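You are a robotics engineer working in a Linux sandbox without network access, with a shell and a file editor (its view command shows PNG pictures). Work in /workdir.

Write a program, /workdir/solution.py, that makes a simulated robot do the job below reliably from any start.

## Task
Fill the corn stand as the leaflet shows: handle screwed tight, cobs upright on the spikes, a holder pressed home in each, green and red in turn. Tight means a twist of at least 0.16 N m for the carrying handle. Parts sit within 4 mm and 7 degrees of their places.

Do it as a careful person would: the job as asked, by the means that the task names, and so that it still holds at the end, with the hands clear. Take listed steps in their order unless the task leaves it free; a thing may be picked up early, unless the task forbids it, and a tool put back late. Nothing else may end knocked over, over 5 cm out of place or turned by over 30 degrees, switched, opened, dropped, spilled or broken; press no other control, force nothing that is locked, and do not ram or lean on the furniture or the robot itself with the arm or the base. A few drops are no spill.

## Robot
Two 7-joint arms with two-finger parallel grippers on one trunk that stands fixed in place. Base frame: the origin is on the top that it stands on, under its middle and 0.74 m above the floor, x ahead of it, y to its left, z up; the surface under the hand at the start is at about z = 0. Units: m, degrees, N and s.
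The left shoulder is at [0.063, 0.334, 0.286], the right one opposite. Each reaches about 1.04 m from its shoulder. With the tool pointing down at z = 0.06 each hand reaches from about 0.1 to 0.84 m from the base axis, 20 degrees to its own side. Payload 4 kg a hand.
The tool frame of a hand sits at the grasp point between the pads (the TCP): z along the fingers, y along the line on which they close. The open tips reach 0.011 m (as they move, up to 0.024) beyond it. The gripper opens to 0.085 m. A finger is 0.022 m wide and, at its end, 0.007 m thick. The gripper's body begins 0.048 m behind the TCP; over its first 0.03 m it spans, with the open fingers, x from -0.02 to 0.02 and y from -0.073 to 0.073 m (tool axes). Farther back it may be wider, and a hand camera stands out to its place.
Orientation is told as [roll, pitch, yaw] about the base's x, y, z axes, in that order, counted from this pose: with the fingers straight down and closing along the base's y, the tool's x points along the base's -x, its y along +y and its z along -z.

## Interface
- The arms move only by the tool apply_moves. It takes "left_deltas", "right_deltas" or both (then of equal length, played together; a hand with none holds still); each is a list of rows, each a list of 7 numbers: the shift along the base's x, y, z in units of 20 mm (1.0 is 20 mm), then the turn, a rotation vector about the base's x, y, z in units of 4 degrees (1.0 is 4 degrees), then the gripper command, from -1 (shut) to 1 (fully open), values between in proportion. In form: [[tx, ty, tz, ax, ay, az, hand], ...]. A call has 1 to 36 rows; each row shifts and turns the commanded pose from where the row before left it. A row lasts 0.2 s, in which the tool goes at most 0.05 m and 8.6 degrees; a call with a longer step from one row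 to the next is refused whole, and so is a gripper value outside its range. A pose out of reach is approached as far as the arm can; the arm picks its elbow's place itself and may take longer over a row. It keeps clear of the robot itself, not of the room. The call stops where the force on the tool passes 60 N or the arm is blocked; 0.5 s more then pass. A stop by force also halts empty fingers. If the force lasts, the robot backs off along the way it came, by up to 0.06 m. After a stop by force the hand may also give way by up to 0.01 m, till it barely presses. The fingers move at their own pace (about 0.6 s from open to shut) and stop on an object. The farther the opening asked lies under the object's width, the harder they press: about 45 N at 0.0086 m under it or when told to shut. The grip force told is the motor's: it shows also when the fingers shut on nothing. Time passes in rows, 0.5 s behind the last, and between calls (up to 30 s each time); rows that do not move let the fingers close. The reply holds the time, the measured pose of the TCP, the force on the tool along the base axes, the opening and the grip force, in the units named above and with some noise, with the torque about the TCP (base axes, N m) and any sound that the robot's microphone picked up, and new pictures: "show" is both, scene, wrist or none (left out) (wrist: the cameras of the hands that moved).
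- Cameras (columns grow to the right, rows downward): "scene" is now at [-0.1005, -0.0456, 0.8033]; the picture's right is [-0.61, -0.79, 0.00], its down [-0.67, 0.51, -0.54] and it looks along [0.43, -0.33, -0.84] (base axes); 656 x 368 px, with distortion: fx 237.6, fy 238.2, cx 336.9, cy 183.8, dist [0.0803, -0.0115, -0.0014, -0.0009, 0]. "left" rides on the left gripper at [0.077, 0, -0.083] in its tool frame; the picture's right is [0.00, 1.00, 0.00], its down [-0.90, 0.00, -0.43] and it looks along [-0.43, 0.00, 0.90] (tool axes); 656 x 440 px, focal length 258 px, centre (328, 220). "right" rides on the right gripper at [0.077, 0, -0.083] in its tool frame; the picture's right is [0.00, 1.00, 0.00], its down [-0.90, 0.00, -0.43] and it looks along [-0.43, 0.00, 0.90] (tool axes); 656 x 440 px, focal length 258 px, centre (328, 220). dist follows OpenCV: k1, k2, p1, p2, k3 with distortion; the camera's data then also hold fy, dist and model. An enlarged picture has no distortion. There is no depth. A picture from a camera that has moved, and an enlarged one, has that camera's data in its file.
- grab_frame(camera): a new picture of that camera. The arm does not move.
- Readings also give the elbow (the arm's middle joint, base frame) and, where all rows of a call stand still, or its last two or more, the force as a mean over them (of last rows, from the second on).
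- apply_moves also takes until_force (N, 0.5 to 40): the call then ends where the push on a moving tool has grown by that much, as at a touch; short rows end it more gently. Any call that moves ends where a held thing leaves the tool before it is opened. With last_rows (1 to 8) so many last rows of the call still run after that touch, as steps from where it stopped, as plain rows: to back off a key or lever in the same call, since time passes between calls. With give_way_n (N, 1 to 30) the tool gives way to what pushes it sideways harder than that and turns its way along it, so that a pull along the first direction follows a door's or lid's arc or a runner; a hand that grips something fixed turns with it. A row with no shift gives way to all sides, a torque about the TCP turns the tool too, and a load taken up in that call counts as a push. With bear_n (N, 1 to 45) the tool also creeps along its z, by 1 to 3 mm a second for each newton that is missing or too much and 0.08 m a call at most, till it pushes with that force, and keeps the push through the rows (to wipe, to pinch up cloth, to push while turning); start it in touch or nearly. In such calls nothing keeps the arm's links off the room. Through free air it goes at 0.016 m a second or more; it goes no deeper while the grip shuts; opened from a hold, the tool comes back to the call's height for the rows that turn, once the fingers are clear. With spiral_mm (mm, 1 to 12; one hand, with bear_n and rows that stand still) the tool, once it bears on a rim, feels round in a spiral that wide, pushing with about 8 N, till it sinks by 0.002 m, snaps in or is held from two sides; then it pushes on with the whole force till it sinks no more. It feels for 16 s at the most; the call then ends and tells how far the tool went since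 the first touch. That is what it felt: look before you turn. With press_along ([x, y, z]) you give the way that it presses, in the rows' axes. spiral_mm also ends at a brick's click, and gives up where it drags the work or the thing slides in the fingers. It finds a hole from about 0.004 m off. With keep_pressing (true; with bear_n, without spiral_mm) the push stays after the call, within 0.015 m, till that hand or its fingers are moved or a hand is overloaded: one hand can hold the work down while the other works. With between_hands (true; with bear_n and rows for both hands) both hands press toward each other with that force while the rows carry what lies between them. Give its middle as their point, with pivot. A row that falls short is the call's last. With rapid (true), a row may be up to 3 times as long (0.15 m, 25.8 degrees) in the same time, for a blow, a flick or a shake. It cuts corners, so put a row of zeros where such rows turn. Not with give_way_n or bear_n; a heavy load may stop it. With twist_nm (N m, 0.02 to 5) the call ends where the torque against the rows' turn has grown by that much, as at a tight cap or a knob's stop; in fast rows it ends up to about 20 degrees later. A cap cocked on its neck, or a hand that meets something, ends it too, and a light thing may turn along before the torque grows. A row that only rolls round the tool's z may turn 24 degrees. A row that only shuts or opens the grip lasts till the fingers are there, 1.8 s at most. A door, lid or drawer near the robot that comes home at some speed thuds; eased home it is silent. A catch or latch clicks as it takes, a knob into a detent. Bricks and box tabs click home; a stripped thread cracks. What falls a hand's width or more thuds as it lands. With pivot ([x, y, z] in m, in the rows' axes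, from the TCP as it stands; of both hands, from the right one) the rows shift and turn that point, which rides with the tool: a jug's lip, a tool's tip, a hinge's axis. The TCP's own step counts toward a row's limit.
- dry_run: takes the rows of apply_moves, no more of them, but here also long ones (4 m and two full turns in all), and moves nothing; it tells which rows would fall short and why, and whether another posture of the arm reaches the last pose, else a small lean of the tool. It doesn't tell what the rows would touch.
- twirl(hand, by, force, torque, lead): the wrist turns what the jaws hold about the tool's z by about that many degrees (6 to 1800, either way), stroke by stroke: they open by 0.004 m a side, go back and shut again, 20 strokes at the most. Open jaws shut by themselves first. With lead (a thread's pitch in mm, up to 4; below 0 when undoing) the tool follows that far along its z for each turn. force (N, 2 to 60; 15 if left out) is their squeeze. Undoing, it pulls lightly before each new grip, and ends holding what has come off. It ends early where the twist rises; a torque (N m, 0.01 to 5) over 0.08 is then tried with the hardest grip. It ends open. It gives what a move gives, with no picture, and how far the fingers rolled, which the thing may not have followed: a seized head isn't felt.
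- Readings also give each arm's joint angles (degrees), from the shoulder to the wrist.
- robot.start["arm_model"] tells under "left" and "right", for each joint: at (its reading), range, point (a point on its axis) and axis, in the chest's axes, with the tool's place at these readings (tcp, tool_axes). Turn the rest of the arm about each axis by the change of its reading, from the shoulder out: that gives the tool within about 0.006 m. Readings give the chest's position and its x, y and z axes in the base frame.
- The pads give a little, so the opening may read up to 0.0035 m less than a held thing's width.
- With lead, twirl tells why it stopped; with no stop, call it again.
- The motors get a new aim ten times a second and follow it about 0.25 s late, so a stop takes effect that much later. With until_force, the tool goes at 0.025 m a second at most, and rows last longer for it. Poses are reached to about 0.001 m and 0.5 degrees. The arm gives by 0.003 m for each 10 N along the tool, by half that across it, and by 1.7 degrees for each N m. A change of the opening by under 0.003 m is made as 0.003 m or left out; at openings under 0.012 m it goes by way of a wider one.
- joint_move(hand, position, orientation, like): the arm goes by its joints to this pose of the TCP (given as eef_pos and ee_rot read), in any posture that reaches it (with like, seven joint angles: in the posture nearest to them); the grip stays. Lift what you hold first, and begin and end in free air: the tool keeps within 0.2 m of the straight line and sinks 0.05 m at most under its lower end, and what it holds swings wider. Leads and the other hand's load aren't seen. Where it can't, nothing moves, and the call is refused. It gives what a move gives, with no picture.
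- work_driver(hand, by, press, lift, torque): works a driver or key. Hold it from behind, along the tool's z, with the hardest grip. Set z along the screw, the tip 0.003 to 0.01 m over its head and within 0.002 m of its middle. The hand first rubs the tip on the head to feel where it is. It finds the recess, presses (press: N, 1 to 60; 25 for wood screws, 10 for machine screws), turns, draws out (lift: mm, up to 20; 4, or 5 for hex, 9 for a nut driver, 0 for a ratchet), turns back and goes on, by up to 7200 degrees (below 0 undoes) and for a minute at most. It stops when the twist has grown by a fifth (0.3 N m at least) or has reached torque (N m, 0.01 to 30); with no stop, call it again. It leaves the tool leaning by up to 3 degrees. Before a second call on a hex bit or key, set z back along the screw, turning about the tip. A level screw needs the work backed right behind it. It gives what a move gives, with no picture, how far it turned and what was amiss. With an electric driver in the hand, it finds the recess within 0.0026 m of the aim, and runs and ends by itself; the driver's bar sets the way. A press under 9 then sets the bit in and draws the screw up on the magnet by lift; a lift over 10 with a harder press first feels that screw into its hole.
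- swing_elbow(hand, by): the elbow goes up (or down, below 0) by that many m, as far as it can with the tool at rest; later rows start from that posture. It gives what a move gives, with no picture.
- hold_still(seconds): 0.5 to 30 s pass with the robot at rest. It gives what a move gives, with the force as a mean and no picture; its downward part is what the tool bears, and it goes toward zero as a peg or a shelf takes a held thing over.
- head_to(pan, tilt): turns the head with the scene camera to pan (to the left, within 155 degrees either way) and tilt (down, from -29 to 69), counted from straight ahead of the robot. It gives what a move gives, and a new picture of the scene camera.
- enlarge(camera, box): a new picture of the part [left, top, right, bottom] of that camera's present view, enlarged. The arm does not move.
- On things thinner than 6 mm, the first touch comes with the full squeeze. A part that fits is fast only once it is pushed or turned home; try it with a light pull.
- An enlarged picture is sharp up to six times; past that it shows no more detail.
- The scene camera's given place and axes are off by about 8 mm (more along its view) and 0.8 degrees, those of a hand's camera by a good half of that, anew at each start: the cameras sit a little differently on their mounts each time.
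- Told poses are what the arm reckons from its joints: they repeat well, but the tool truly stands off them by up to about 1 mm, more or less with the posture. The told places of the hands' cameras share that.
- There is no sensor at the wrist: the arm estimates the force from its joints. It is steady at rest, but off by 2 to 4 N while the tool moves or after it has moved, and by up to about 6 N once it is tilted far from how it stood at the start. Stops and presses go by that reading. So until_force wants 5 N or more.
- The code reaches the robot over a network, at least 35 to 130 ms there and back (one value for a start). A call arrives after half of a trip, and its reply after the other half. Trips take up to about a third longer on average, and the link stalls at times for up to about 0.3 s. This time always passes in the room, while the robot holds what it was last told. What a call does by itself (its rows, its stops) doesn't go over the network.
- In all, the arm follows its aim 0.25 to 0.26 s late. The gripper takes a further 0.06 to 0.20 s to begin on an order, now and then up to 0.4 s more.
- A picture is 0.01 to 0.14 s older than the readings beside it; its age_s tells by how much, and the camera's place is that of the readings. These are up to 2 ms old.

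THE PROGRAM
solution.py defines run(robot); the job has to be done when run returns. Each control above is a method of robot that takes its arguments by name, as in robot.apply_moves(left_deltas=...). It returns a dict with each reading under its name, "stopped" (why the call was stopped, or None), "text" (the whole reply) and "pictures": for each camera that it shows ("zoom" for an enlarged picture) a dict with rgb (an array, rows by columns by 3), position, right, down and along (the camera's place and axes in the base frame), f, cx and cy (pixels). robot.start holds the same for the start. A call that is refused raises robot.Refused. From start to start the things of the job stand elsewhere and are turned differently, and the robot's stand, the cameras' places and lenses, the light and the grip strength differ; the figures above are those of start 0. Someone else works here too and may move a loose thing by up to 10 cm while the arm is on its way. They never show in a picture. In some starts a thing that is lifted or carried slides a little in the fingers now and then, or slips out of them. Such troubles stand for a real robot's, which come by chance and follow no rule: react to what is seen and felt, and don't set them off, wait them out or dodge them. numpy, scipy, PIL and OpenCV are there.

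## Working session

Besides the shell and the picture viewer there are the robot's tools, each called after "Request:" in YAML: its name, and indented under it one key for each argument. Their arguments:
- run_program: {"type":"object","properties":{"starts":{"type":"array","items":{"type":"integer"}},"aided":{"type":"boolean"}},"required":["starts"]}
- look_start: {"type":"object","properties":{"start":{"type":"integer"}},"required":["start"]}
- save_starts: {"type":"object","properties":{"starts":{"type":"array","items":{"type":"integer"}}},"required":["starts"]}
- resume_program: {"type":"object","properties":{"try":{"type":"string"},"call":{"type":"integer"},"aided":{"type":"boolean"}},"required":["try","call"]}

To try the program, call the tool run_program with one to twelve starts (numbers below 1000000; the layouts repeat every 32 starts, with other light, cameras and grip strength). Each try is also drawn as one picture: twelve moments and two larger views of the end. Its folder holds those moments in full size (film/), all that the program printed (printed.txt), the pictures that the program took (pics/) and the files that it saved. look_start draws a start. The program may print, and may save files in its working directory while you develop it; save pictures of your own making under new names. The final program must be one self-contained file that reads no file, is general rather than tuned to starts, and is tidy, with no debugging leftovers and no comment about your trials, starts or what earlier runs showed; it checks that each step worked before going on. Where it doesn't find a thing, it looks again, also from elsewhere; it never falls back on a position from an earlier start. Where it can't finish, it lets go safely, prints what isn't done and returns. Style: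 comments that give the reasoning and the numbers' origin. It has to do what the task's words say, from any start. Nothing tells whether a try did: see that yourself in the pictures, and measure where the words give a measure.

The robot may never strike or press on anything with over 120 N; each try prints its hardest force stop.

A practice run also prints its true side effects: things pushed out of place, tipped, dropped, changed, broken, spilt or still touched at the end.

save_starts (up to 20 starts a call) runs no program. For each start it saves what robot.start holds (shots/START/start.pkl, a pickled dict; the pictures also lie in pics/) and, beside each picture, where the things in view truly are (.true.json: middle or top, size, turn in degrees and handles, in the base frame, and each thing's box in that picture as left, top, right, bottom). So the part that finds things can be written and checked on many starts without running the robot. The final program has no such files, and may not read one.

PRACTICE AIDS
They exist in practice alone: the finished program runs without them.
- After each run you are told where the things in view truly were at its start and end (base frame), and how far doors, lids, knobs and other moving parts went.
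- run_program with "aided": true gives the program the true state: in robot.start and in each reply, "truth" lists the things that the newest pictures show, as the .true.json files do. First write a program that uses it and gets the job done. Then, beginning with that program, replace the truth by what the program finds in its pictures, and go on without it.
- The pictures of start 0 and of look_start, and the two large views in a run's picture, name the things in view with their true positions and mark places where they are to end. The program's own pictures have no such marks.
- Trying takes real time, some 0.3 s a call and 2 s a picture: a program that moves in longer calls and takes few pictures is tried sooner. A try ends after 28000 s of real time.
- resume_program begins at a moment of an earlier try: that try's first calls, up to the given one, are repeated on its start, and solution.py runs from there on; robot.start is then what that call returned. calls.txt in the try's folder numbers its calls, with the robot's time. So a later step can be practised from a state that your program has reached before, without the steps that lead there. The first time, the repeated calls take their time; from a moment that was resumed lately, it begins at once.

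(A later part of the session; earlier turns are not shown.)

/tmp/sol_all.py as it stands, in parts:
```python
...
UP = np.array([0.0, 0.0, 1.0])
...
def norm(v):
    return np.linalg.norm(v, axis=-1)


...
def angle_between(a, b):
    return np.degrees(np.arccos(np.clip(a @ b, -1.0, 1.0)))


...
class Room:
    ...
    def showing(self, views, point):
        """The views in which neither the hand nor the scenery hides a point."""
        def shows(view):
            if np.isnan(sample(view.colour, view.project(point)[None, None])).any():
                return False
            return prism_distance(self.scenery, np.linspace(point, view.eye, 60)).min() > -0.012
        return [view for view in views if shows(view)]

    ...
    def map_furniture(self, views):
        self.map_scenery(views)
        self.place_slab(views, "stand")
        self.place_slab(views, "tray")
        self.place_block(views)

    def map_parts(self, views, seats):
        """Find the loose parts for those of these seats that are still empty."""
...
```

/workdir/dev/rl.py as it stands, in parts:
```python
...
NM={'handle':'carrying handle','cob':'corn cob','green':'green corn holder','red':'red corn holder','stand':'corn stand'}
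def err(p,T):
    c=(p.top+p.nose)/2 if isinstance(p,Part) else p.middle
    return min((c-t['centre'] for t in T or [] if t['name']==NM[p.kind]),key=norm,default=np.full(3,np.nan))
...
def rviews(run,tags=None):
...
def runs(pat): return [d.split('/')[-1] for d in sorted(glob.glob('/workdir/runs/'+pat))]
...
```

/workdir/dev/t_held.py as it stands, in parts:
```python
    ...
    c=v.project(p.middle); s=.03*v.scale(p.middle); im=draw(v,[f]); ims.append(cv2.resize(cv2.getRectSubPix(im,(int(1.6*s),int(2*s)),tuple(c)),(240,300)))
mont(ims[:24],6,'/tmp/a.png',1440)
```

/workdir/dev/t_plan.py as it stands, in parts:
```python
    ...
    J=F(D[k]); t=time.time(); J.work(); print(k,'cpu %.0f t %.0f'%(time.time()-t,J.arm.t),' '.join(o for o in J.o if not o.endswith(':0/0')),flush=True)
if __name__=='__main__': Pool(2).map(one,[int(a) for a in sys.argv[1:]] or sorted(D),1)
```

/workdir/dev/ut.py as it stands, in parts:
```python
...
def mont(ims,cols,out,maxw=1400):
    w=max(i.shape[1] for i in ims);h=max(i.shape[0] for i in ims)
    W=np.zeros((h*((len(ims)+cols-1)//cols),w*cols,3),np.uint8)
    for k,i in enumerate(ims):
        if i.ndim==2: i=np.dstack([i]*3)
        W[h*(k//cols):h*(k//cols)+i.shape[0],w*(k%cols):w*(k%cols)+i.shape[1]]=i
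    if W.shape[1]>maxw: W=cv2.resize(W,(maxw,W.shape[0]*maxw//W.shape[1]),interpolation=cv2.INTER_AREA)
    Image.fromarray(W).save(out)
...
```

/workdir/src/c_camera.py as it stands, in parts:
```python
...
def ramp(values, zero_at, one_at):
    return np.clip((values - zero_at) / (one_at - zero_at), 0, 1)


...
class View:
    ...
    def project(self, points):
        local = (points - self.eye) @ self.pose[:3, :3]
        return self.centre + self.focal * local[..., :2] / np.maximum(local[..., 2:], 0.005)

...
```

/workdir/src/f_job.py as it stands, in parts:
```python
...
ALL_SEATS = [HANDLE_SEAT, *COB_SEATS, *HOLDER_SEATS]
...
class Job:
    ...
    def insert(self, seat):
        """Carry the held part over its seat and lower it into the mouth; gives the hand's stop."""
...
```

```bash
cd /workdir && cat src/b_arm.py; cat dev/wrap.py; cat dev/x_drop.py; cat dev/x_res.py
```

```text
# ---------------------------------------------------------------------------------------------
# The hand and the arm
# ---------------------------------------------------------------------------------------------
FULLY_OPEN = 0.085
PAD_HALF = 0.011
CAMERA_AT = np.array([0.077, 0.0, -0.083])      # nominal, in the tool frame


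def tip_reach(opening):
    """How far the tips reach past the TCP: they ride on 57.5 mm links, 11 mm when fully open."""
    return np.sqrt(0.0575 ** 2 - (opening / 2 - 0.0055) ** 2) - 0.033


def hand_solids(opening):
    """The hand as convex solids in the tool frame, measured in side views of the other hand.

    Each solid lies between two rectangles, given as (x from, x to, y from, y to, z).
    """
    gap, tip = opening / 2, tip_reach(opening)

    def box(x0, x1, y0, y1, z0, z1):
        return (x0, x1, y0, y1, z0), (x0, x1, y0, y1, z1)

    finger = [
        box(-PAD_HALF, PAD_HALF, gap, gap + 0.007, tip, tip - 0.038),
        box(-PAD_HALF, PAD_HALF, gap + 0.002, gap + 0.0135, tip - 0.005, tip - 0.040),
        box(-0.0145, 0.0145, gap + 0.001, gap + 0.032, tip - 0.040, tip - 0.058),
        ((-0.02, 0.02, gap + 0.001, gap + 0.015, tip - 0.044), (-0.02, 0.02, 0.006, 0.02, -0.08)),
        ((-0.016, 0.016, gap + 0.015, gap + 0.034, tip - 0.044),
         (-0.018, 0.018, 0.048, 0.066 + gap / 6, -0.065)),
        box(-0.018, 0.018, 0.040, 0.066 + gap / 6, -0.065, -0.092),
    ]
    mirrored = [tuple((x0, x1, -y1, -y0, z) for x0, x1, y0, y1, z in solid) for solid in finger]
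    return finger + mirrored + [
        ((-0.02, 0.02, -0.022, 0.022, -0.047), (-0.02, 0.02, -0.048, 0.048, -0.080)),  # palm
        box(-0.056, -0.030, -0.020, 0.020, -0.077, -0.117),     # box on the back of the hand
        box(0.062, 0.099, -0.015, 0.015, -0.079, -0.116),       # camera
        box(0.035, 0.081, -0.047, 0.047, -0.137, -0.161),       # ledge over the camera
    ]


def solid_points(solid, spacing):
    """Points on the surface of one of the hand's solids."""
    near, far = np.array(solid)
    sizes = near[1] - near[0], near[3] - near[2], near[4] - far[4]
    steps = [np.linspace(0, 1, int(np.ceil(size / spacing)) + 1) for size in sizes]
    grid = np.array(list(itertools.product(*steps)))
    u, v, w = grid[((grid == 0) | (grid == 1)).any(axis=1)].T
    x0, x1, y0, y1, z = (near + w[:, None] * (far - near)).T
    return np.stack([x0 + u * (x1 - x0), y0 + v * (y1 - y0), z], axis=1)


@lru_cache(maxsize=None)
def hand_points(opening_mm):
    """The hand's surface, sampled closely enough that no part or spike fits between the points."""
    solids = [solid_points(solid, 0.012) for solid in hand_solids(opening_mm / 1000)]
    barrel = [(0.039, -back) for back in np.arange(0.095, 0.25, 0.02)]
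    return np.vstack(solids + [rings(barrel, np.zeros(3), UP, 16).reshape(-1, 3)])


class Kinematics:
    """The right arm with its elbow straight up: a turret, two links and a ball wrist.

    The joints' sideways offsets cancel to about 1 mm, which is ample for choosing postures.
    """

    def __init__(self, start):
        model = start["arm_model"]["right"]
        points, axes = np.array(model["point"]), np.array(model["axis"])
        self.shoulder = at_height(points[0], points[1][2]) + start["chest position"]
        self.upper = abs((points[3] - points[1]) @ axes[2])
        self.fore = abs((points[5] - points[3]) @ axes[4])
        self.hand = abs((model["tcp"] - points[5]) @ axes[6])
        # Keep off the stops: the arm's own choice of elbow differs by a few degrees.
        margin = np.array([10.0, 5.0, 0.0, 3.0, 10.0, 5.0, 10.0])
        self.low, self.high = np.transpose(model["range"]) + [margin, -margin]
        self.low[3] = 20.0      # a straighter elbow follows a line badly

    def forward(self, q):
        """The tool's pose, the elbow and the wrist at these joint angles."""
        upper = turn(UP, q[0]) @ turn(EY, q[1])
        fore = upper @ turn(UP, -q[2]) @ turn(EY, q[3])
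        tool = fore @ turn(UP, -q[4]) @ turn(EY, q[5]) @ turn(UP, 180.0 - q[6])
        elbow = self.shoulder + self.upper * upper[:, 2]
        wrist = elbow + self.fore * fore[:, 2]
        return make_pose(tool, wrist + self.hand * tool[:, 2]), elbow, wrist

    def track(self, start, goal):
        """Points that the TCP passes while the joints turn evenly from one posture to another."""
        return np.array([self.forward(q)[0][:3, 3] for q in np.linspace(start, goal, 9)])

    def postures(self, pose):
        """The joint angles that reach a pose: at most two, with the wrist bent either way."""
        wrist = pose[:3, 3] - self.hand * pose[:3, 2] - self.shoulder
        cos = (wrist @ wrist - self.upper ** 2 - self.fore ** 2) / (2 * self.upper * self.fore)
        if abs(cos) >= 1:
            return []
        bend = np.arccos(cos)
        inner = np.arctan2(self.fore * np.sin(bend), self.upper + self.fore * cos)
        pan = bearing(wrist)
        lift, bend = np.degrees([np.arctan2(norm(wrist[:2]), wrist[2]) - inner, bend])
        rest = (turn(UP, pan) @ turn(EY, lift + bend)).T @ pose[:3, :3]
        roll, pitch = -bearing(rest[:, 2]), angle_between(rest[:, 2], UP)
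        spin = bearing(rest[2])
        both = wrap(np.array([[pan, lift, 0.0, bend, roll, pitch, spin],
                              [pan, lift, 0.0, bend, roll + 180, -pitch, spin + 180]]))
        return [q for q in both if np.all((q >= self.low) & (q <= self.high))]

    def continued(self, q, pose):
        """The posture in which a short straight move from q to the pose ends, or None."""
        for other in self.postures(pose):
            if np.abs(other - q).max() < 50:
                return other
        return None


class Arm:
    """Motion commands for one hand. It keeps the commanded pose, since rows add to that."""

    def __init__(self, robot, side):
        self.robot, self.side = robot, side
        self.reading = robot.start
        self.aim = self.pose
        self.jaws = self.opening
        self.snapped = False    # whether a push fit was heard to go home

    @property
    def pose(self):
        angles = Rotation.from_euler("xyz", self.reading[self.side + "_ee_rot"], degrees=True)
        return make_pose(angles.as_matrix() @ TOOL_DOWN, self.reading[self.side + "_eef_pos"])

    @property
    def joints(self):
        return np.array(self.reading[self.side + "_joint angles"])

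    @property
    def opening(self):
        return self.reading[self.side + "_opening"]

    @property
    def force(self):
        return np.array(self.reading[self.side + "_ft_force"])

    def rows(self, shift, spin, count, **options):
        """Play equal rows that make up a shift and a turn; gives why they stopped, if they did."""
        grip = np.clip(2 * self.jaws / FULLY_OPEN - 1, -1, 1)
        row = [float(v) for v in (*(shift / count / 0.02), *(spin / count / 4), grip)]
        self.reading = self.robot.apply_moves(**{self.side + "_deltas": [row] * count}, **options)
        self.snapped |= "snap" in self.reading["text"]
        return self.reading["stopped"]

    def line(self, goal, step=0.03, **options):
        """Go straight to a pose, by step a row; gives why the arm stopped short, if it did."""
        shift, spin = difference(self.aim, goal)
        count = int(np.clip(np.ceil(max(norm(shift) / step, norm(spin) / 8.0)), 1, 36))
        stopped = self.rows(shift, spin, count, **options)
        if not stopped:
            self.aim = goal
        elif "row's line" in stopped:
            way = unit(shift)
            self.aim = shifted(goal, way * (difference(goal, self.pose)[0] @ way))
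        else:
            self.aim = self.pose
        return stopped

    def grip(self, opening):
        self.jaws = opening
        self.rows(np.zeros(3), np.zeros(3), 1)

    def swing(self, goal, posture):
        """Go to a pose by the joints; gives why the arm stopped short, if it did."""
        # A hair's turn keeps a level tool off the pole of the roll, pitch, yaw angles.
        angles = Rotation.from_matrix(goal[:3, :3] @ turn(EY, 1e-3) @ TOOL_DOWN)
        self.reading = self.robot.joint_move(
            hand=self.side, position=goal[:3, 3].tolist(),
            orientation=angles.as_euler("xyz", degrees=True).tolist(), like=posture.tolist())
        self.aim = self.pose if self.reading["stopped"] else goal
        return self.reading["stopped"]




# ======================= development wrapper =======================
import pickle, sys, time, traceback, copy
np.set_printoptions(precision=4, suppress=True, linewidth=200)
_run = run
_L = []; _M = []; _F = []; _D = [0]; _J = []
def _fmt(x):
    if isinstance(x, Part): return '%s(%s %s m%.2f)' % (x.kind, (x.foot*1000).round(1), x.axis.round(3), x.match)
    if isinstance(x, Slab): return '%s(%s %.1f m%.2f)' % (x.kind, (x.middle[:2]*1000).round(1), bearing(x.pose[:3, 0]), x.match)
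    if isinstance(x, Stop): return 'Stop(%s z%s cam%.0f op%.0f c%.1f)' % ((x.pose[:3, 3]*1000).round(1), x.pose[:3, 2].round(2), bearing(x.pose[:3, 0]), x.opening*1000, x.cost)
    if isinstance(x, View): return 'view'
    if callable(x): return getattr(x, '__name__', '?')
    if isinstance(x, np.ndarray): return str((x[:3, 3]*1000).round(1)) if x.shape == (4, 4) else str(x) if x.size < 8 else '[..]'
    if isinstance(x, float): return '%.4f' % x
    if isinstance(x, list): return '[%d]' % len(x)
    return str(x)
def _log(*a):
    _F[0].write('%6.0f %s%s\n' % (_J[0].arm.reading.get('t', 0) if _J else 0, ' '*_D[0], ' '.join(map(_fmt, a)))); _F[0].flush()
def _trace(name):
    f = getattr(Job, name)
    def g(self, *a, **k):
        big = name in _BIG
        if big: _log('>'+name, *a)
        _D[0] += 1
        try: r = f(self, *a, **k)
        except Exception as e:
            _D[0] -= 1; _log('!'+name, repr(e)[:200]); raise
        _D[0] -= 1
        arm = self.arm; extra = []
        if name in ('lower', 'press', 'rise', 'screw_tight'): extra = ['at', arm.pose, 'F', arm.force.round(0), 'op %.1f' % (arm.opening*1000)]
        if name in ('measure_held', 'pick'): extra = ['held', self.held]
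        if name in ('inspect_stand', 'calibrate_camera'): extra = [self.room.stand]
        if name == 'calibrate_camera': extra += [self.camera.mount]
        _log(name, *(() if big else a), '->', r, *extra)
        if name == 'map_room':
            for x in [*self.room.slabs.values(), *self.room.loose]: _log('     ', x)
        return r
    g.__name__ = name
    setattr(Job, name, g)
_BIG = ('fill', 'shift', 'insert', 'map_room', 'back_off', 'pick', 'fetch')
for _n in (*_BIG, 'lower', 'press', 'rise', 'calibrate_camera', 'inspect_stand', 'review', 'look_again', 'measure_held', 'locate_seat', 'screw_tight', 'put_down', 'travel', 'stand_in_place', 'find_near'):
    if hasattr(Job, _n): _trace(_n)
_fit = fit
def fit(views, thing, *a, **k):
    r = _fit(views, thing, *a, **k); c = sys._getframe(1).f_code.co_name
    if hasattr(Job, c): _log('fit', c, r, 'd', ((r.middle-thing.middle)*1000).round(1))
    return r
class _Robot:
    def __init__(s, r): s.r = r; s.n = 0
    def __getattr__(s, k):
        f = getattr(s.r, k)
        if k in ('start', 'Refused'): return f
        def g(*a, **kw):
            s.n += 1
            if k == 'joint_move':
                A = _J[0].arm; q0 = A.joints; t0 = A.reading['t']; like = np.array(kw['like'])
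                try: r = f(*a, **kw)
                except Exception:
                    s.n -= 1; _M.append((q0, like, None, 0, 0)); _log('JM refused', q0.round(0), like.round(0)); raise
                q1 = np.array(r['right_joint angles']); e = norm(np.array(r['right_eef_pos'])-kw['position']); _M.append((q0, like, q1, r['t']-t0, e))
                if np.abs(q1-like).max() > 12 or e > .003: _log('JM odd', q0.round(0), like.round(0), q1.round(0), 'dt %.1f e %.1f' % (r['t']-t0, e*1000))
            else: r = f(*a, **kw)
            if r.get('stopped') and 'as much as' not in r['stopped']: _log('STOP', k, r['stopped'][:150])
            snd = [l for l in r['text'].splitlines() if 'sound' in l.lower() or 'heard' in l.lower()]
            if snd: _log('SOUND', snd[0], kw.get('bear_n', ''))
            if k == 'twirl' or 'spiral_mm' in kw: _log(k, ' | '.join(r['text'].splitlines()[-4:]))
            if k in ('grab_frame', 'enlarge'):
                J = _J[0]; fr = sys._getframe(1); st = []
                while fr: st.append(fr.f_code.co_name); fr = fr.f_back
                tag = [x for x in st if x != 'g'][1]
                _L.append(dict(tag=tag, call=s.n, tool=J.arm.pose, opening=J.arm.opening, truth=r.get('truth'), mount=J.camera.mount, gains=J.camera.gains,
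                               held=J.held and vars(J.held), filled=list(J.room.filled), slabs={k: v.pose for k, v in J.room.slabs.items()}, loose=[vars(p) for p in J.room.loose], scenery=list(J.room.scenery), joints=J.arm.joints))
                _log('PIC', s.n, tag)
            return r
        return g
_init = Job.__init__
def _i(self, robot): _init(self, robot); _J[:] = [self]
Job.__init__ = _i
def run(robot):
    _F[:] = [open('log.txt', 'w')]; t = time.process_time()
    try: _run(_Robot(robot))
    except Exception: traceback.print_exc(limit=-3, file=sys.stdout)
    pickle.dump(_L, open('log.pkl', 'wb')); pickle.dump(_M, open('jm.pkl', 'wb'))
    print('t %.0f cpu %.0f pics %d' % (_J[0].arm.reading['t'], time.process_time()-t, len(_L)))
import os
def _run(robot):
    J=Job(robot); J.park_left_arm(); J.map_room(); P=J.planner; R=J.room; A=J.arm
    k=int(os.getcwd().split('start')[-1]); rng=np.random.default_rng(k)
    def drop(seat,frac):
        J.fetch(seat); o=J.origin; goal=R.seated(seat).foot
        d=at_height(goal-o.middle,0)*frac; lift=.11 if seat[0] in COLOURS else .0 if seat[0]=='handle' else .02
        A.line(shifted(A.aim,lift*UP+1e-4)); n=unit(d)*.02
        A.line(shifted(A.aim,d-n)); A.jaws=A.opening+.01; A.line(shifted(A.aim,2*n),.012); J.held=None; A.grip(.085); A.line(shifted(A.aim,.1*UP))
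    for seat,frac in [(('green',0),rng.uniform(.4,1)),(('red',3),rng.uniform(.4,1)),(('cob',1),rng.uniform(.8,1)),(('cob',3),rng.uniform(.3,.8)),(('cob',2),rng.uniform(.05,.3)),(HANDLE_SEAT,(.03,.3,.6,.95)[k%4])]:
        try: drop(seat,frac)
        except (Trouble,robot.Refused) as e: print(seat,e); J.held=None; A.grip(.085); A.line(shifted(A.aim,.1*UP))
    n=len(_L); J.survey(); T=[]
    T0=[t for l in _L[:6] for t in l['truth']]
    for l in _L[n:]:
        for t in l['truth']:
            if 'centre' in t and t['name'].split()[-1] in('cob','holder','handle') and not any(u['name']==t['name'] and norm(np.subtract(u['centre'],t['centre']))<.004 for u in T+T0): T.append(t)
    for t in T:
        print(t['name'][-12:],t['centre'],t['tilt'])
        try: J.close_views(at_height(t['centre']+rng.normal(0,.01,3),.02),.13 if 'handle' in t['name'] else .08)
        except Trouble as e: print(e)
def resumed(robot, run, call):
    s=robot.start
    s['pictures']={'right':robot.r.grab_frame(camera='right')['pictures']['right']}
    if 'arm_model' not in s: s['arm_model']=pickle.load(open('/workdir/shots/0/start.pkl','rb'))['arm_model']
    J=Job(robot); l=[l for l in pickle.load(open(f'/workdir/runs/{run}/log.pkl','rb')) if l['call']<=call][-1]; R=J.room
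    J.camera.mount,J.camera.gains,J.calibrated=l['mount'],l['gains'],True
    R.scenery=l['scenery']; R.filled=l['filled']; R.slabs={k:Slab(k,p) for k,p in l['slabs'].items()}; R.loose=[Part(**p) for p in l['loose']]
    J.held=l['held'] and Part(**l['held'])
    if J.held: J.arm.jaws=0.
    return J
```

```bash
cd /workdir && cat dev/rl.py dev/lib.py dev/t_sv.py dev/sub.py dev/lg.sh; ls runs | tail -30; ls runs/031_start1008; cat runs/031_*/printed.txt
```

```text
from lib import *
NM={'handle':'carrying handle','cob':'corn cob','green':'green corn holder','red':'red corn holder','stand':'corn stand'}
def err(p,T):
    c=(p.top+p.nose)/2 if isinstance(p,Part) else p.middle
    return min((c-t['centre'] for t in T or [] if t['name']==NM[p.kind]),key=norm,default=np.full(3,np.nan))
def draw(v,things,z=1,col=(0,255,255),im=None):
    if im is None: im=cv2.resize(v.rgb,None,fx=z,fy=z,interpolation=cv2.INTER_CUBIC)
    for t in things:
        if (t.middle-v.eye)@v.pose[:3,2]<.03: continue
        for e in edges(v,t):
            p=(v.project(outline(v,e[1])[0])+.5)*z-.5
            for q in p: cv2.circle(im,tuple(np.clip(q*8,-9999,99999).round().astype(int).tolist()),10,col,-1,cv2.LINE_AA,3)
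    return im
MOUNT={}
def recal(run):
    Z=list(rviews(run,['calibrate_camera'])); st=next(rviews(run,['inspect_stand'])).room.stand
    MOUNT[run],st,res=calibrate(Z,st); print(run,'recal',MOUNT[run][:3,3]*1000,st.middle,res*1000)
def rviews(run,tags=None):
    d=glob.glob(f'/workdir/runs/{run}')[0]
    L=pickle.load(open(d+'/log.pkl','rb'))
    fs=[f for f in sorted(glob.glob(d+'/pics/*.png'),key=lambda f:int(f.split('/')[-1].split('_')[0])) if '/000_' not in f]
    for l,f in zip(L,fs[-len(L):]):
        if tags and l['tag'] not in tags: continue
        cam=Camera(); cam.mount,cam.gains=MOUNT.get(run,L[-1]['mount']),L[-1]['gains']
        v=view(f,l['opening'],cam); v.tool=l['tool']; v.tag=l['tag']; v.truth=l['truth']; v.log=l; v.file=f; v.run=d.split('/')[-1]
        R=Room(np.array([.06,-.33,.286])); R.scenery=l['scenery']; R.filled=l['filled']; R.slabs={k:Slab(k,p) for k,p in l['slabs'].items()}; R.loose=[Part(**p) for p in l['loose']]
        v.room=R; v.part=l['held'] and Part(**l['held']).moved(v.tool)
        yield v
def runs(pat): return [d.split('/')[-1] for d in sorted(glob.glob('/workdir/runs/'+pat))]
def central(v,things): return min(things,key=lambda p:norm(v.project(p.middle)-[328,220]))
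import sys,glob,pickle,json,time; sys.path.insert(0,'/workdir/dev')
from ut import load,mont
import numpy as np
np.set_printoptions(precision=4,suppress=True,linewidth=170)
_src=''.join(open(f).read() for f in sorted(glob.glob('/workdir/src/*.py')))
open('/tmp/sol_all.py','w').write(_src); sys.path.insert(0,'/tmp')
from sol_all import *
_a=np.radians(25.46)
CAM=make_pose(np.array([[0,1,0],[-np.cos(_a),0,-np.sin(_a)],[-np.sin(_a),0,np.cos(_a)]]).T,[0.0772,0.0004,-0.0832])
import os; AUG=[float(os.environ.get('AUG',0))]
def view(f,opening=0.085,cam=None):
    c=load(f)
    if AUG[0]:
        ref=np.median(cv2.imread(f.rsplit('/',1)[0]+'/000_right.png')[:250,:,1]); c['rgb']=np.uint8(np.clip(c['rgb']*(AUG[0]/ref),0,255))
    v=View(cam or Camera(),c,np.eye(4),opening); v.tool=v.told@np.linalg.inv(CAM); v.rgb=c['rgb']; return v
SV=[0,1,3,4,5,8,11,12,13,17,19,30]
def survey(s,run='012'):
    cam=Camera()
    V=[view(f,cam=cam) for f in sorted(glob.glob(f'/workdir/runs/{run}_start{s}/pics/*_right.png'))[1:7]]
    G=np.dstack([*np.meshgrid(np.arange(-.05,.6,.01),np.arange(-.9,-.3,.01),indexing='ij')]); G=np.dstack([G,0*G[...,0]])
    L=np.log([sample(v.colour,v.project(G)) for v in V]).reshape(-1,3); w=np.nanmedian(L-L[:,1:2],0)
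    cam.gains=np.exp([.19,0,-.29]-w)
    for v in V: v.forget()
    return V
def truth(s,run='012'):
    d=[]
    for T in pickle.load(open(f'/workdir/runs/{run}_start{s}/truth.pkl','rb')):
        for t in T or []:
            if not any(u['name']==t['name'] and norm(np.array(u.get('centre',u.get('top')))-t.get('centre',t.get('top')))<.005 for u in d): d.append(t)
    return d
from rl import *
from multiprocessing import Pool
def one(r):
    A=list(rviews(r,['survey','calibrate_camera','inspect_stand'])); n=next(i for i,v in enumerate(A) if v.tag!='survey'); V=A[:n]
    R0=next(v for v in A if v.tag=='inspect_stand').room
    cam=V[0].camera
    for v in V: v.camera=cam
    cam.balance(V); R=Room(np.array([.06,-.33,.286])); t=time.process_time()
    try: R.map_furniture(V); R.map_parts(V,ALL_SEATS)
    except Trouble as e: return f'{r} {e}'
    T=sum((v.truth or [] for v in V),[]); o=r[4:]+' t%.0f'%(time.process_time()-t)
    for k,s in R.slabs.items(): o+=' %s %.0f/%.0f m%.2f'%(k,norm(s.middle-R0.slabs[k].middle)*1000,wrap(bearing(s.pose[:3,0])-bearing(R0.slabs[k].pose[:3,0]),180),s.match)
    o+=' sc %.0f'%(np.abs(np.array(R.scenery)-R0.scenery)[3:,:2].max()*1000)
    for k in SHAPES:
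        P=[p for p in R.loose if p.kind==k]
        o+=' |%s %d m%.2f e%.1f'%(k[0],len(P),min([p.match for p in P],default=0),max([norm(err(p,T))*1000 for p in P],default=0))
    return o
for o in Pool(2).imap(one,sum((runs(a) for a in sys.argv[1:]),[])): print(o)
def sub(f,*pairs):
    f='/workdir/src/'+f if '/' not in f else f
    s=open(f).read()
    for a,b in pairs:
        if isinstance(a,tuple):
            i=s.index(a[0]); j=s.index(a[1],i) if a[1] else len(s); s=s[:i]+b+s[j:]
        else:
            assert s.count(a)==1,(s.count(a),a)
            s=s.replace(a,b)
    open(f,'w').write(s)
#!/bin/bash
# lg.sh run from to [pattern to drop]
grep -v "PIC\|^ *[0-9]* \{7,\}[a-z]*(" /workdir/runs/$1/log.txt | awk -v a=$2 -v b=$3 '$1>=a && $1<=b' | grep -v "${4:-XXXX}" | sed 's/  */ /g; s/\[ /[/g; s/ \]/]/g; s/ \[0. 0. 1.\]//g; s/ -> None//' | cut -c1-${5:-170}
020_start65
020_start66
020_start67
020_start68
020_start69
020_start70
020_start71
020_start72
024_start67
025_start67
026_start67
027_start3
027_start4
027_start65
027_start67
028_start3
029_start3
029_start35
029_start67
030_start3
030_start35
030_start67
031_start1008
031_start1011
031_start1017
031_start1022
031_start1023
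031_start1029
031_start1054
031_start1068
calls.txt
film
film.png
jm.pkl
log.pkl
log.txt
pics
printed.txt
solution.py
('cob', 2) the cob part slipped out of the fingers
corn cob [0.297, -0.164, 0.038] 0
corn cob [0.201, -0.239, 0.021] 92
corn cob [0.474, -0.291, 0.021] 92
corn cob [0.432, -0.175, 0.038] 0
rying handle [0.381, -0.696, 0.032] 104
 corn holder [0.429, -0.398, 0.01] 97
 corn holder [0.242, -0.383, 0.018] 97
t 330 cpu 55 pics 45
('cob', 3) the cob part slipped out of the fingers
corn cob [0.303, -0.093, 0.038] 0
corn cob [0.464, -0.271, 0.021] 92
corn cob [0.353, -0.149, 0.038] 0
rying handle [0.317, -0.395, 0.085] 0
 corn holder [0.437, -0.6, 0.01] 97
 corn holder [0.261, -0.441, 0.018] 97
t 297 cpu 49 pics 42
corn cob [0.418, -0.447, 0.032] 96
corn cob [0.352, -0.429, 0.045] 0
corn cob [0.478, -0.386, 0.026] 104
rying handle [0.368, -0.757, 0.101] 0
 corn holder [0.33, -0.612, 0.018] 97
 corn holder [0.32, -0.547, 0.018] 97
t 303 cpu 53 pics 42
corn cob [0.184, -0.285, 0.021] 92
corn cob [0.496, -0.29, 0.021] 92
corn cob [0.428, -0.136, 0.038] 0
rying handle [0.341, -0.384, 0.022] 88
 corn holder [0.238, -0.379, 0.018] 97
 corn holder [0.114, -0.458, 0.01] 97
 corn holder [0.227, -0.33, 0.02] 81
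t 314 cpu 54 pics 45
corn cob [0.219, -0.164, 0.038] 0
corn cob [0.18, -0.239, 0.026] 81
corn cob [0.397, -0.279, 0.021] 92
corn cob [0.395, -0.118, 0.038] 0
corn cob [0.411, -0.187, 0.025] 90
rying handle [0.267, -0.405, 0.085] 0
 corn holder [0.215, -0.56, 0.017] 121
t 310 cpu 47 pics 45
corn cob [0.252, -0.348, 0.038] 0
corn cob [0.269, -0.556, 0.021] 92
corn cob [0.207, -0.547, 0.021] 92
rying handle [0.261, -0.799, 0.101] 0
 corn holder [0.22, -0.643, 0.01] 97
 corn holder [0.271, -0.657, 0.01] 97
t 298 cpu 44 pics 43
corn cob [0.281, -0.186, 0.038] 0
corn cob [0.317, -0.214, 0.043] 17
corn cob [0.417, -0.131, 0.038] 0
corn cob [0.401, -0.241, 0.028] 80
rying handle [0.246, -0.457, 0.021] 95
 corn holder [0.157, -0.38, 0.01] 97
 corn holder [0.141, -0.476, 0.01] 97
 corn holder [0.128, -0.407, 0.01] 97
 corn holder [0.2, -0.274, 0.01] 97
t 330 cpu 52 pics 51
('cob', 3) the hand met something on its way down
('cob', 2) the cob part is not where it was seen
corn cob [0.328, -0.248, 0.028] 79
corn cob [0.416, -0.18, 0.038] 0
rying handle [0.364, -0.702, 0.031] 103
 corn holder [0.391, -0.343, 0.02] 130
 corn holder [0.26, -0.441, 0.018] 97
t 270 cpu 50 pics 39
```

```bash
cd /workdir/dev && cat > t_v.py <<'E'
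from rl import *
ims=[]
for r in runs('031_*'):
    V=list(rviews(r,['close_views']))
    for v in V[1::3]:
        im=cv2.resize(v.rgb,(246,165),interpolation=cv2.INTER_AREA); cv2.putText(im,r[9:],(2,12),0,.4,(255,0,255),1); ims.append(im)
    print(r,len(V),V[0].rgb.shape)
mont(ims,8,'/tmp/a.png',2000)
E
python t_v.py
```

```text
031_start1008 21 (440, 656, 3)
031_start1011 18 (440, 656, 3)
031_start1017 18 (440, 656, 3)
031_start1022 21 (440, 656, 3)
031_start1023 21 (440, 656, 3)
031_start1029 18 (440, 656, 3)
031_start1054 27 (440, 656, 3)
031_start1068 15 (440, 656, 3)
```

View /tmp/a.png

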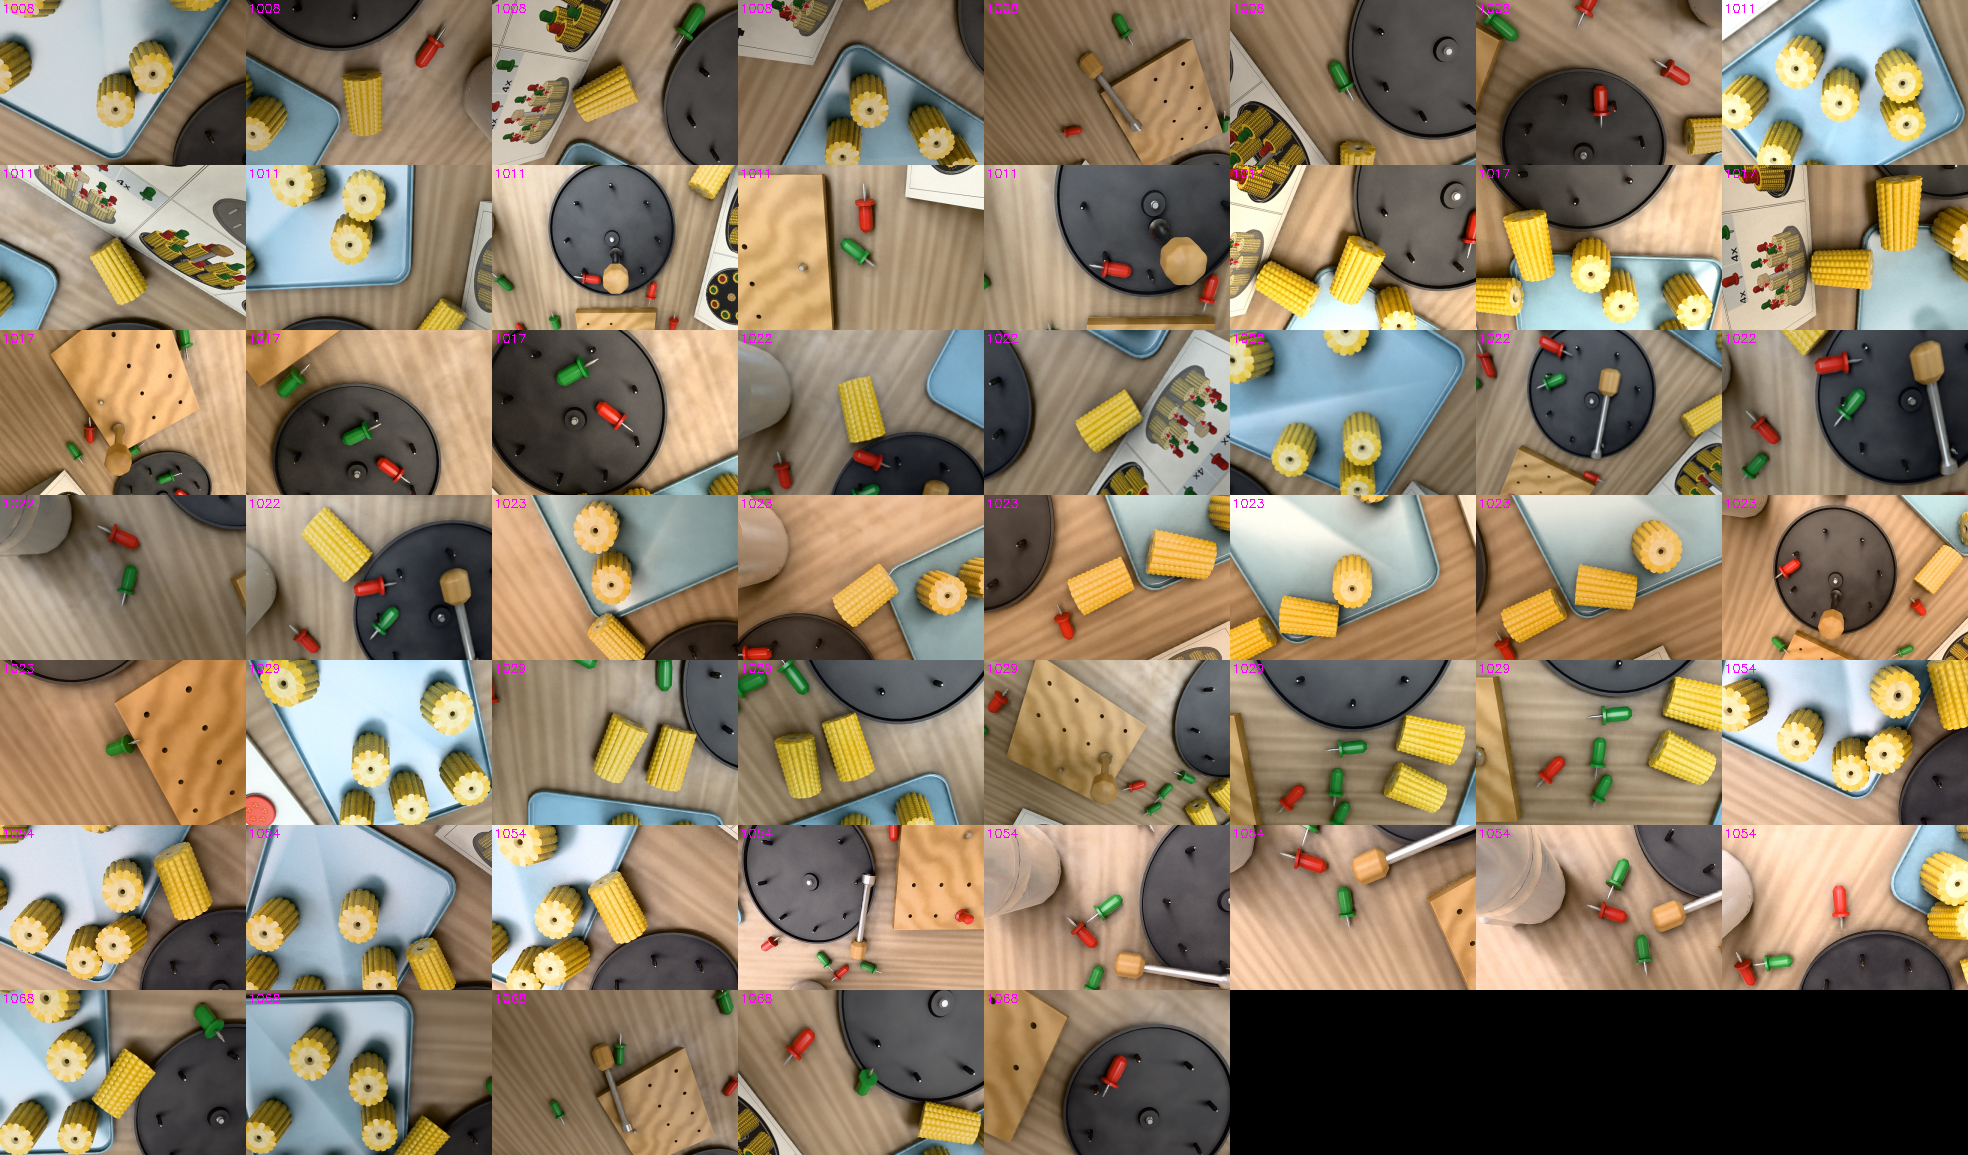

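```bash
cd /workdir/dev && cat > t_dr.py <<'E'
from rl import *
from multiprocessing import Pool
def groups(r):
    A=list(rviews(r,['survey','close_views','inspect_stand','calibrate_camera']))
    n=next(i for i,v in enumerate(A) if v.tag=='close_views'); V=[]
    for v in A[:n][::-1]:
        if v.tag!='survey': break
        V.insert(0,v)
    T=[]
    for v in V+A[n:]:
        for t in v.truth:
            if 'centre' in t and t['name'] in list(NM.values())[:4] and not any(u['name']==t['name'] and norm(np.subtract(u['centre'],t['centre']))<.004 for u in T): T.append(t)
    return V,A[n:],T
def report(R,T):
    o=''; used=[]
    for t in T:
        k=[k for k in NM if NM[k]==t['name']][0]; P=[p for p in R.loose if p.kind==k and norm(err(p,[t]))<.03]
        p=min(P,key=lambda p:norm(err(p,[t])),default=None); used.append(p)
        if not p: o+='\n  MISS %s %s %s'%(k,t['centre'],t['tilt'])
        elif norm(err(p,[t]))>.003 or abs(angle_between(p.axis,UP)-t['tilt'])>3 or p.match<.5: o+='\n  %s %s tilt %s: e %s tilt %.0f m %.2f'%(k,t['centre'],t['tilt'],(err(p,[t])*1000).round(0),angle_between(p.axis,UP),p.match)
        else: o+=' %s%.2f'%(k[0] if p.upright else k[0].upper(),p.match)
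    for p in R.loose:
        if p not in used: o+='\n  FALSE %s %s up%d m%.2f'%(p.kind,p.middle,p.upright,p.match)
    return o
def one(r):
    V,C,T=groups(r); R=V[0].room; t=time.process_time()
    try: R.map_furniture(V); R.map_parts(V,ALL_SEATS)
    except Trouble as e: return f'{r} {e}'
    return r+' t%.0f'%(time.process_time()-t)+report(R,T)
if __name__=='__main__':
    for o in Pool(2).imap(one,runs('031_*')): print(o)
    print(groups('031_start1008')[2][:2])
E
python t_dr.py
```

```text
031_start1008 t25 c0.72 c0.85 C0.74 c0.77 c0.76
  MISS cob [0.474, -0.291, 0.021] 92 c0.81 c0.80
  MISS handle [0.381, -0.696, 0.032] 104 G0.76
  green [0.092, -0.47, 0.01] tilt 97: e [-1.  4. -0.] tilt 97 m 0.72 G0.57 G0.69 R0.56 R0.68 R0.77 R0.75
  FALSE handle [ 0.2797 -0.0303  0.0805] up1 m0.82
  FALSE cob [ 0.5383 -0.3893  0.034 ] up1 m0.43
031_start1011 t24 c0.79 c0.81 c0.64 c0.75 c0.75
  MISS cob [0.464, -0.271, 0.021] 92 c0.79 c0.80 h0.83 G0.79 G0.80 G0.78 G0.80 R0.80 R0.79 R0.77
  red [0.261, -0.441, 0.018] tilt 97: e [13. -4. -0.] tilt 97 m 0.64
  FALSE cob [ 0.5267 -0.337   0.034 ] up1 m0.50
031_start1017 t28 c0.79 c0.63 c0.65 c0.87 c0.85
  MISS cob [0.418, -0.447, 0.032] 96
  cob [0.352, -0.429, 0.045] tilt 0: e [ -4.  -4. -11.] tilt 0 m 0.45
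  cob [0.478, -0.386, 0.026] tilt 104: e [ 3.  1. -5.] tilt 92 m 0.61 h0.81 G0.78 G0.76 G0.74
  green [0.33, -0.612, 0.018] tilt 97: e [14. -2. -0.] tilt 97 m 0.58 R0.60
  red [0.362, -0.984, 0.01] tilt 97: e [ 3.  0. -0.] tilt 97 m 0.81 R0.67 R0.80
  FALSE cob [ 0.5503 -0.532   0.034 ] up1 m0.46
031_start1022 t28 c0.67 c0.75
  MISS cob [0.184, -0.285, 0.021] 92 c0.69 c0.72 C0.74 c0.76 c0.78
  MISS handle [0.341, -0.384, 0.022] 88
  green [0.238, -0.379, 0.018] tilt 97: e [ 9. 10. -0.] tilt 97 m 0.60 G0.76 G0.78 G0.80 R0.79 r0.76 R0.60
  red [0.227, -0.33, 0.02] tilt 81: e [-15.  -1.  -2.] tilt 97 m 0.48
  FALSE handle [ 0.5488 -0.5067  0.0765] up1 m0.75
  FALSE cob [ 0.5563 -0.3797  0.034 ] up1 m0.47
031_start1023 t27 c0.86 c0.84 c0.76 c0.87
  cob [0.18, -0.239, 0.026] tilt 81: e [-3.  4. -5.] tilt 92 m 0.63 C0.80 c0.87 C0.80 h0.84 G0.78 G0.76 G0.73
  green [0.215, -0.56, 0.017] tilt 121: e [ 1.  3. -7.] tilt 97 m 0.46 R0.77 R0.77
  FALSE red [ 0.4537 -0.5485  0.0087] up0 m0.77
  FALSE red [0.3916 0.0647 0.0087] up0 m0.47
031_start1029 t15 c0.57 c0.61 c0.54 c0.66 c0.76
  cob [0.36, -0.321, 0.038] tilt 0: e [ -3.  16. -13.] tilt 92 m 0.42 C0.67 C0.63 h0.80 G0.78 G0.76 G0.75 G0.83 R0.80 R0.60 R0.81
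  red [-0.033, -0.602, 0.014] tilt 62: e [-2.  2. -4.] tilt 97 m 0.76
031_start1054 t14 c0.71 c0.57 c0.58 c0.90 c0.85
  cob [0.317, -0.214, 0.043] tilt 17: e [-3.  9. -5.] tilt 0 m 0.53 c0.89
  MISS cob [0.401, -0.241, 0.028] 80
  MISS handle [0.246, -0.457, 0.021] 95 G0.78 G0.79 G0.80 G0.83 R0.81 r0.84 R0.68 R0.80
  FALSE handle [ 0.3673 -0.2096  0.0805] up1 m0.83
  FALSE cob [ 0.556  -0.3787  0.034 ] up1 m0.49
031_start1068 t19 c0.76 c0.87 c0.58 c0.72 c0.82
  MISS cob [0.328, -0.248, 0.028] 79 c0.85 c0.87
  MISS handle [0.364, -0.702, 0.031] 103 G0.78 G0.75
  green [0.391, -0.343, 0.02] tilt 130: e [ -4.  -3. -10.] tilt 97 m 0.70 G0.78
  red [0.128, -0.518, 0.01] tilt 97: e [-2.  3. -0.] tilt 97 m 0.78 R0.79
  red [0.26, -0.441, 0.018] tilt 97: e [-2. -2. -0.] tilt 97 m 0.49 R0.80
  FALSE handle [ 0.3467 -0.1898  0.0805] up1 m0.79
  FALSE cob [ 0.5547 -0.3783  0.034 ] up1 m0.47
[{'name': 'corn cob', 'centre': [0.267, -0.041, 0.038], 'size': [0.045, 0.045, 0.068], 'yaw': -91.0, 'tilt': 0, 'foot_top_z': [0.004, 0.072]}, {'name': 'corn cob', 'centre': [0.297, -0.164, 0.038], 'size': [0.045, 0.045, 0.068], 'yaw': -51.0, 'tilt': 0, 'foot_top_z': [0.004, 0.072]}]
```

```bash
cd /workdir/dev && cat > t_v.py <<'E'
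from t_dr import *
ims=[]
for r in ['031_start1008','031_start1068','031_start1022','031_start1054','031_start1029']:
    V,C,T=groups(r); c=np.array([t['centre'] for t in T if 'handle' in t['name']][0])
    S=V[0].room.showing(V,c); print(r,len(S))
    for v in sorted(S,key=lambda v:norm(v.eye-c))[:4:3]:
        p=v.project(c); L=v.looks; red,green,blue=np.moveaxis(np.nan_to_num(v.colour,nan=100),2,0); sat=1-blue/red
        k=np.ones((11,11)); rod=cv2.morphologyEx(np.log(blue/red),cv2.MORPH_TOPHAT,k)*3+cv2.morphologyEx(np.log(blue),cv2.MORPH_TOPHAT,k)
        for im in (v.rgb,L['timber']*ramp(sat,.47,.57),rod):
            if im.ndim==2: im=np.uint8(np.clip(np.nan_to_num(im),0,1)*255)[...,None].repeat(3,2)
            ims.append(cv2.resize(cv2.getRectSubPix(im,(150,130),tuple(map(float,p))),None,fx=2,fy=2,interpolation=cv2.INTER_CUBIC))
mont(ims,6,'/tmp/a.png',1800)
E
python t_v.py
```

```text
031_start1008 4
031_start1068 4
031_start1022 3
031_start1054 5
031_start1029 4
```

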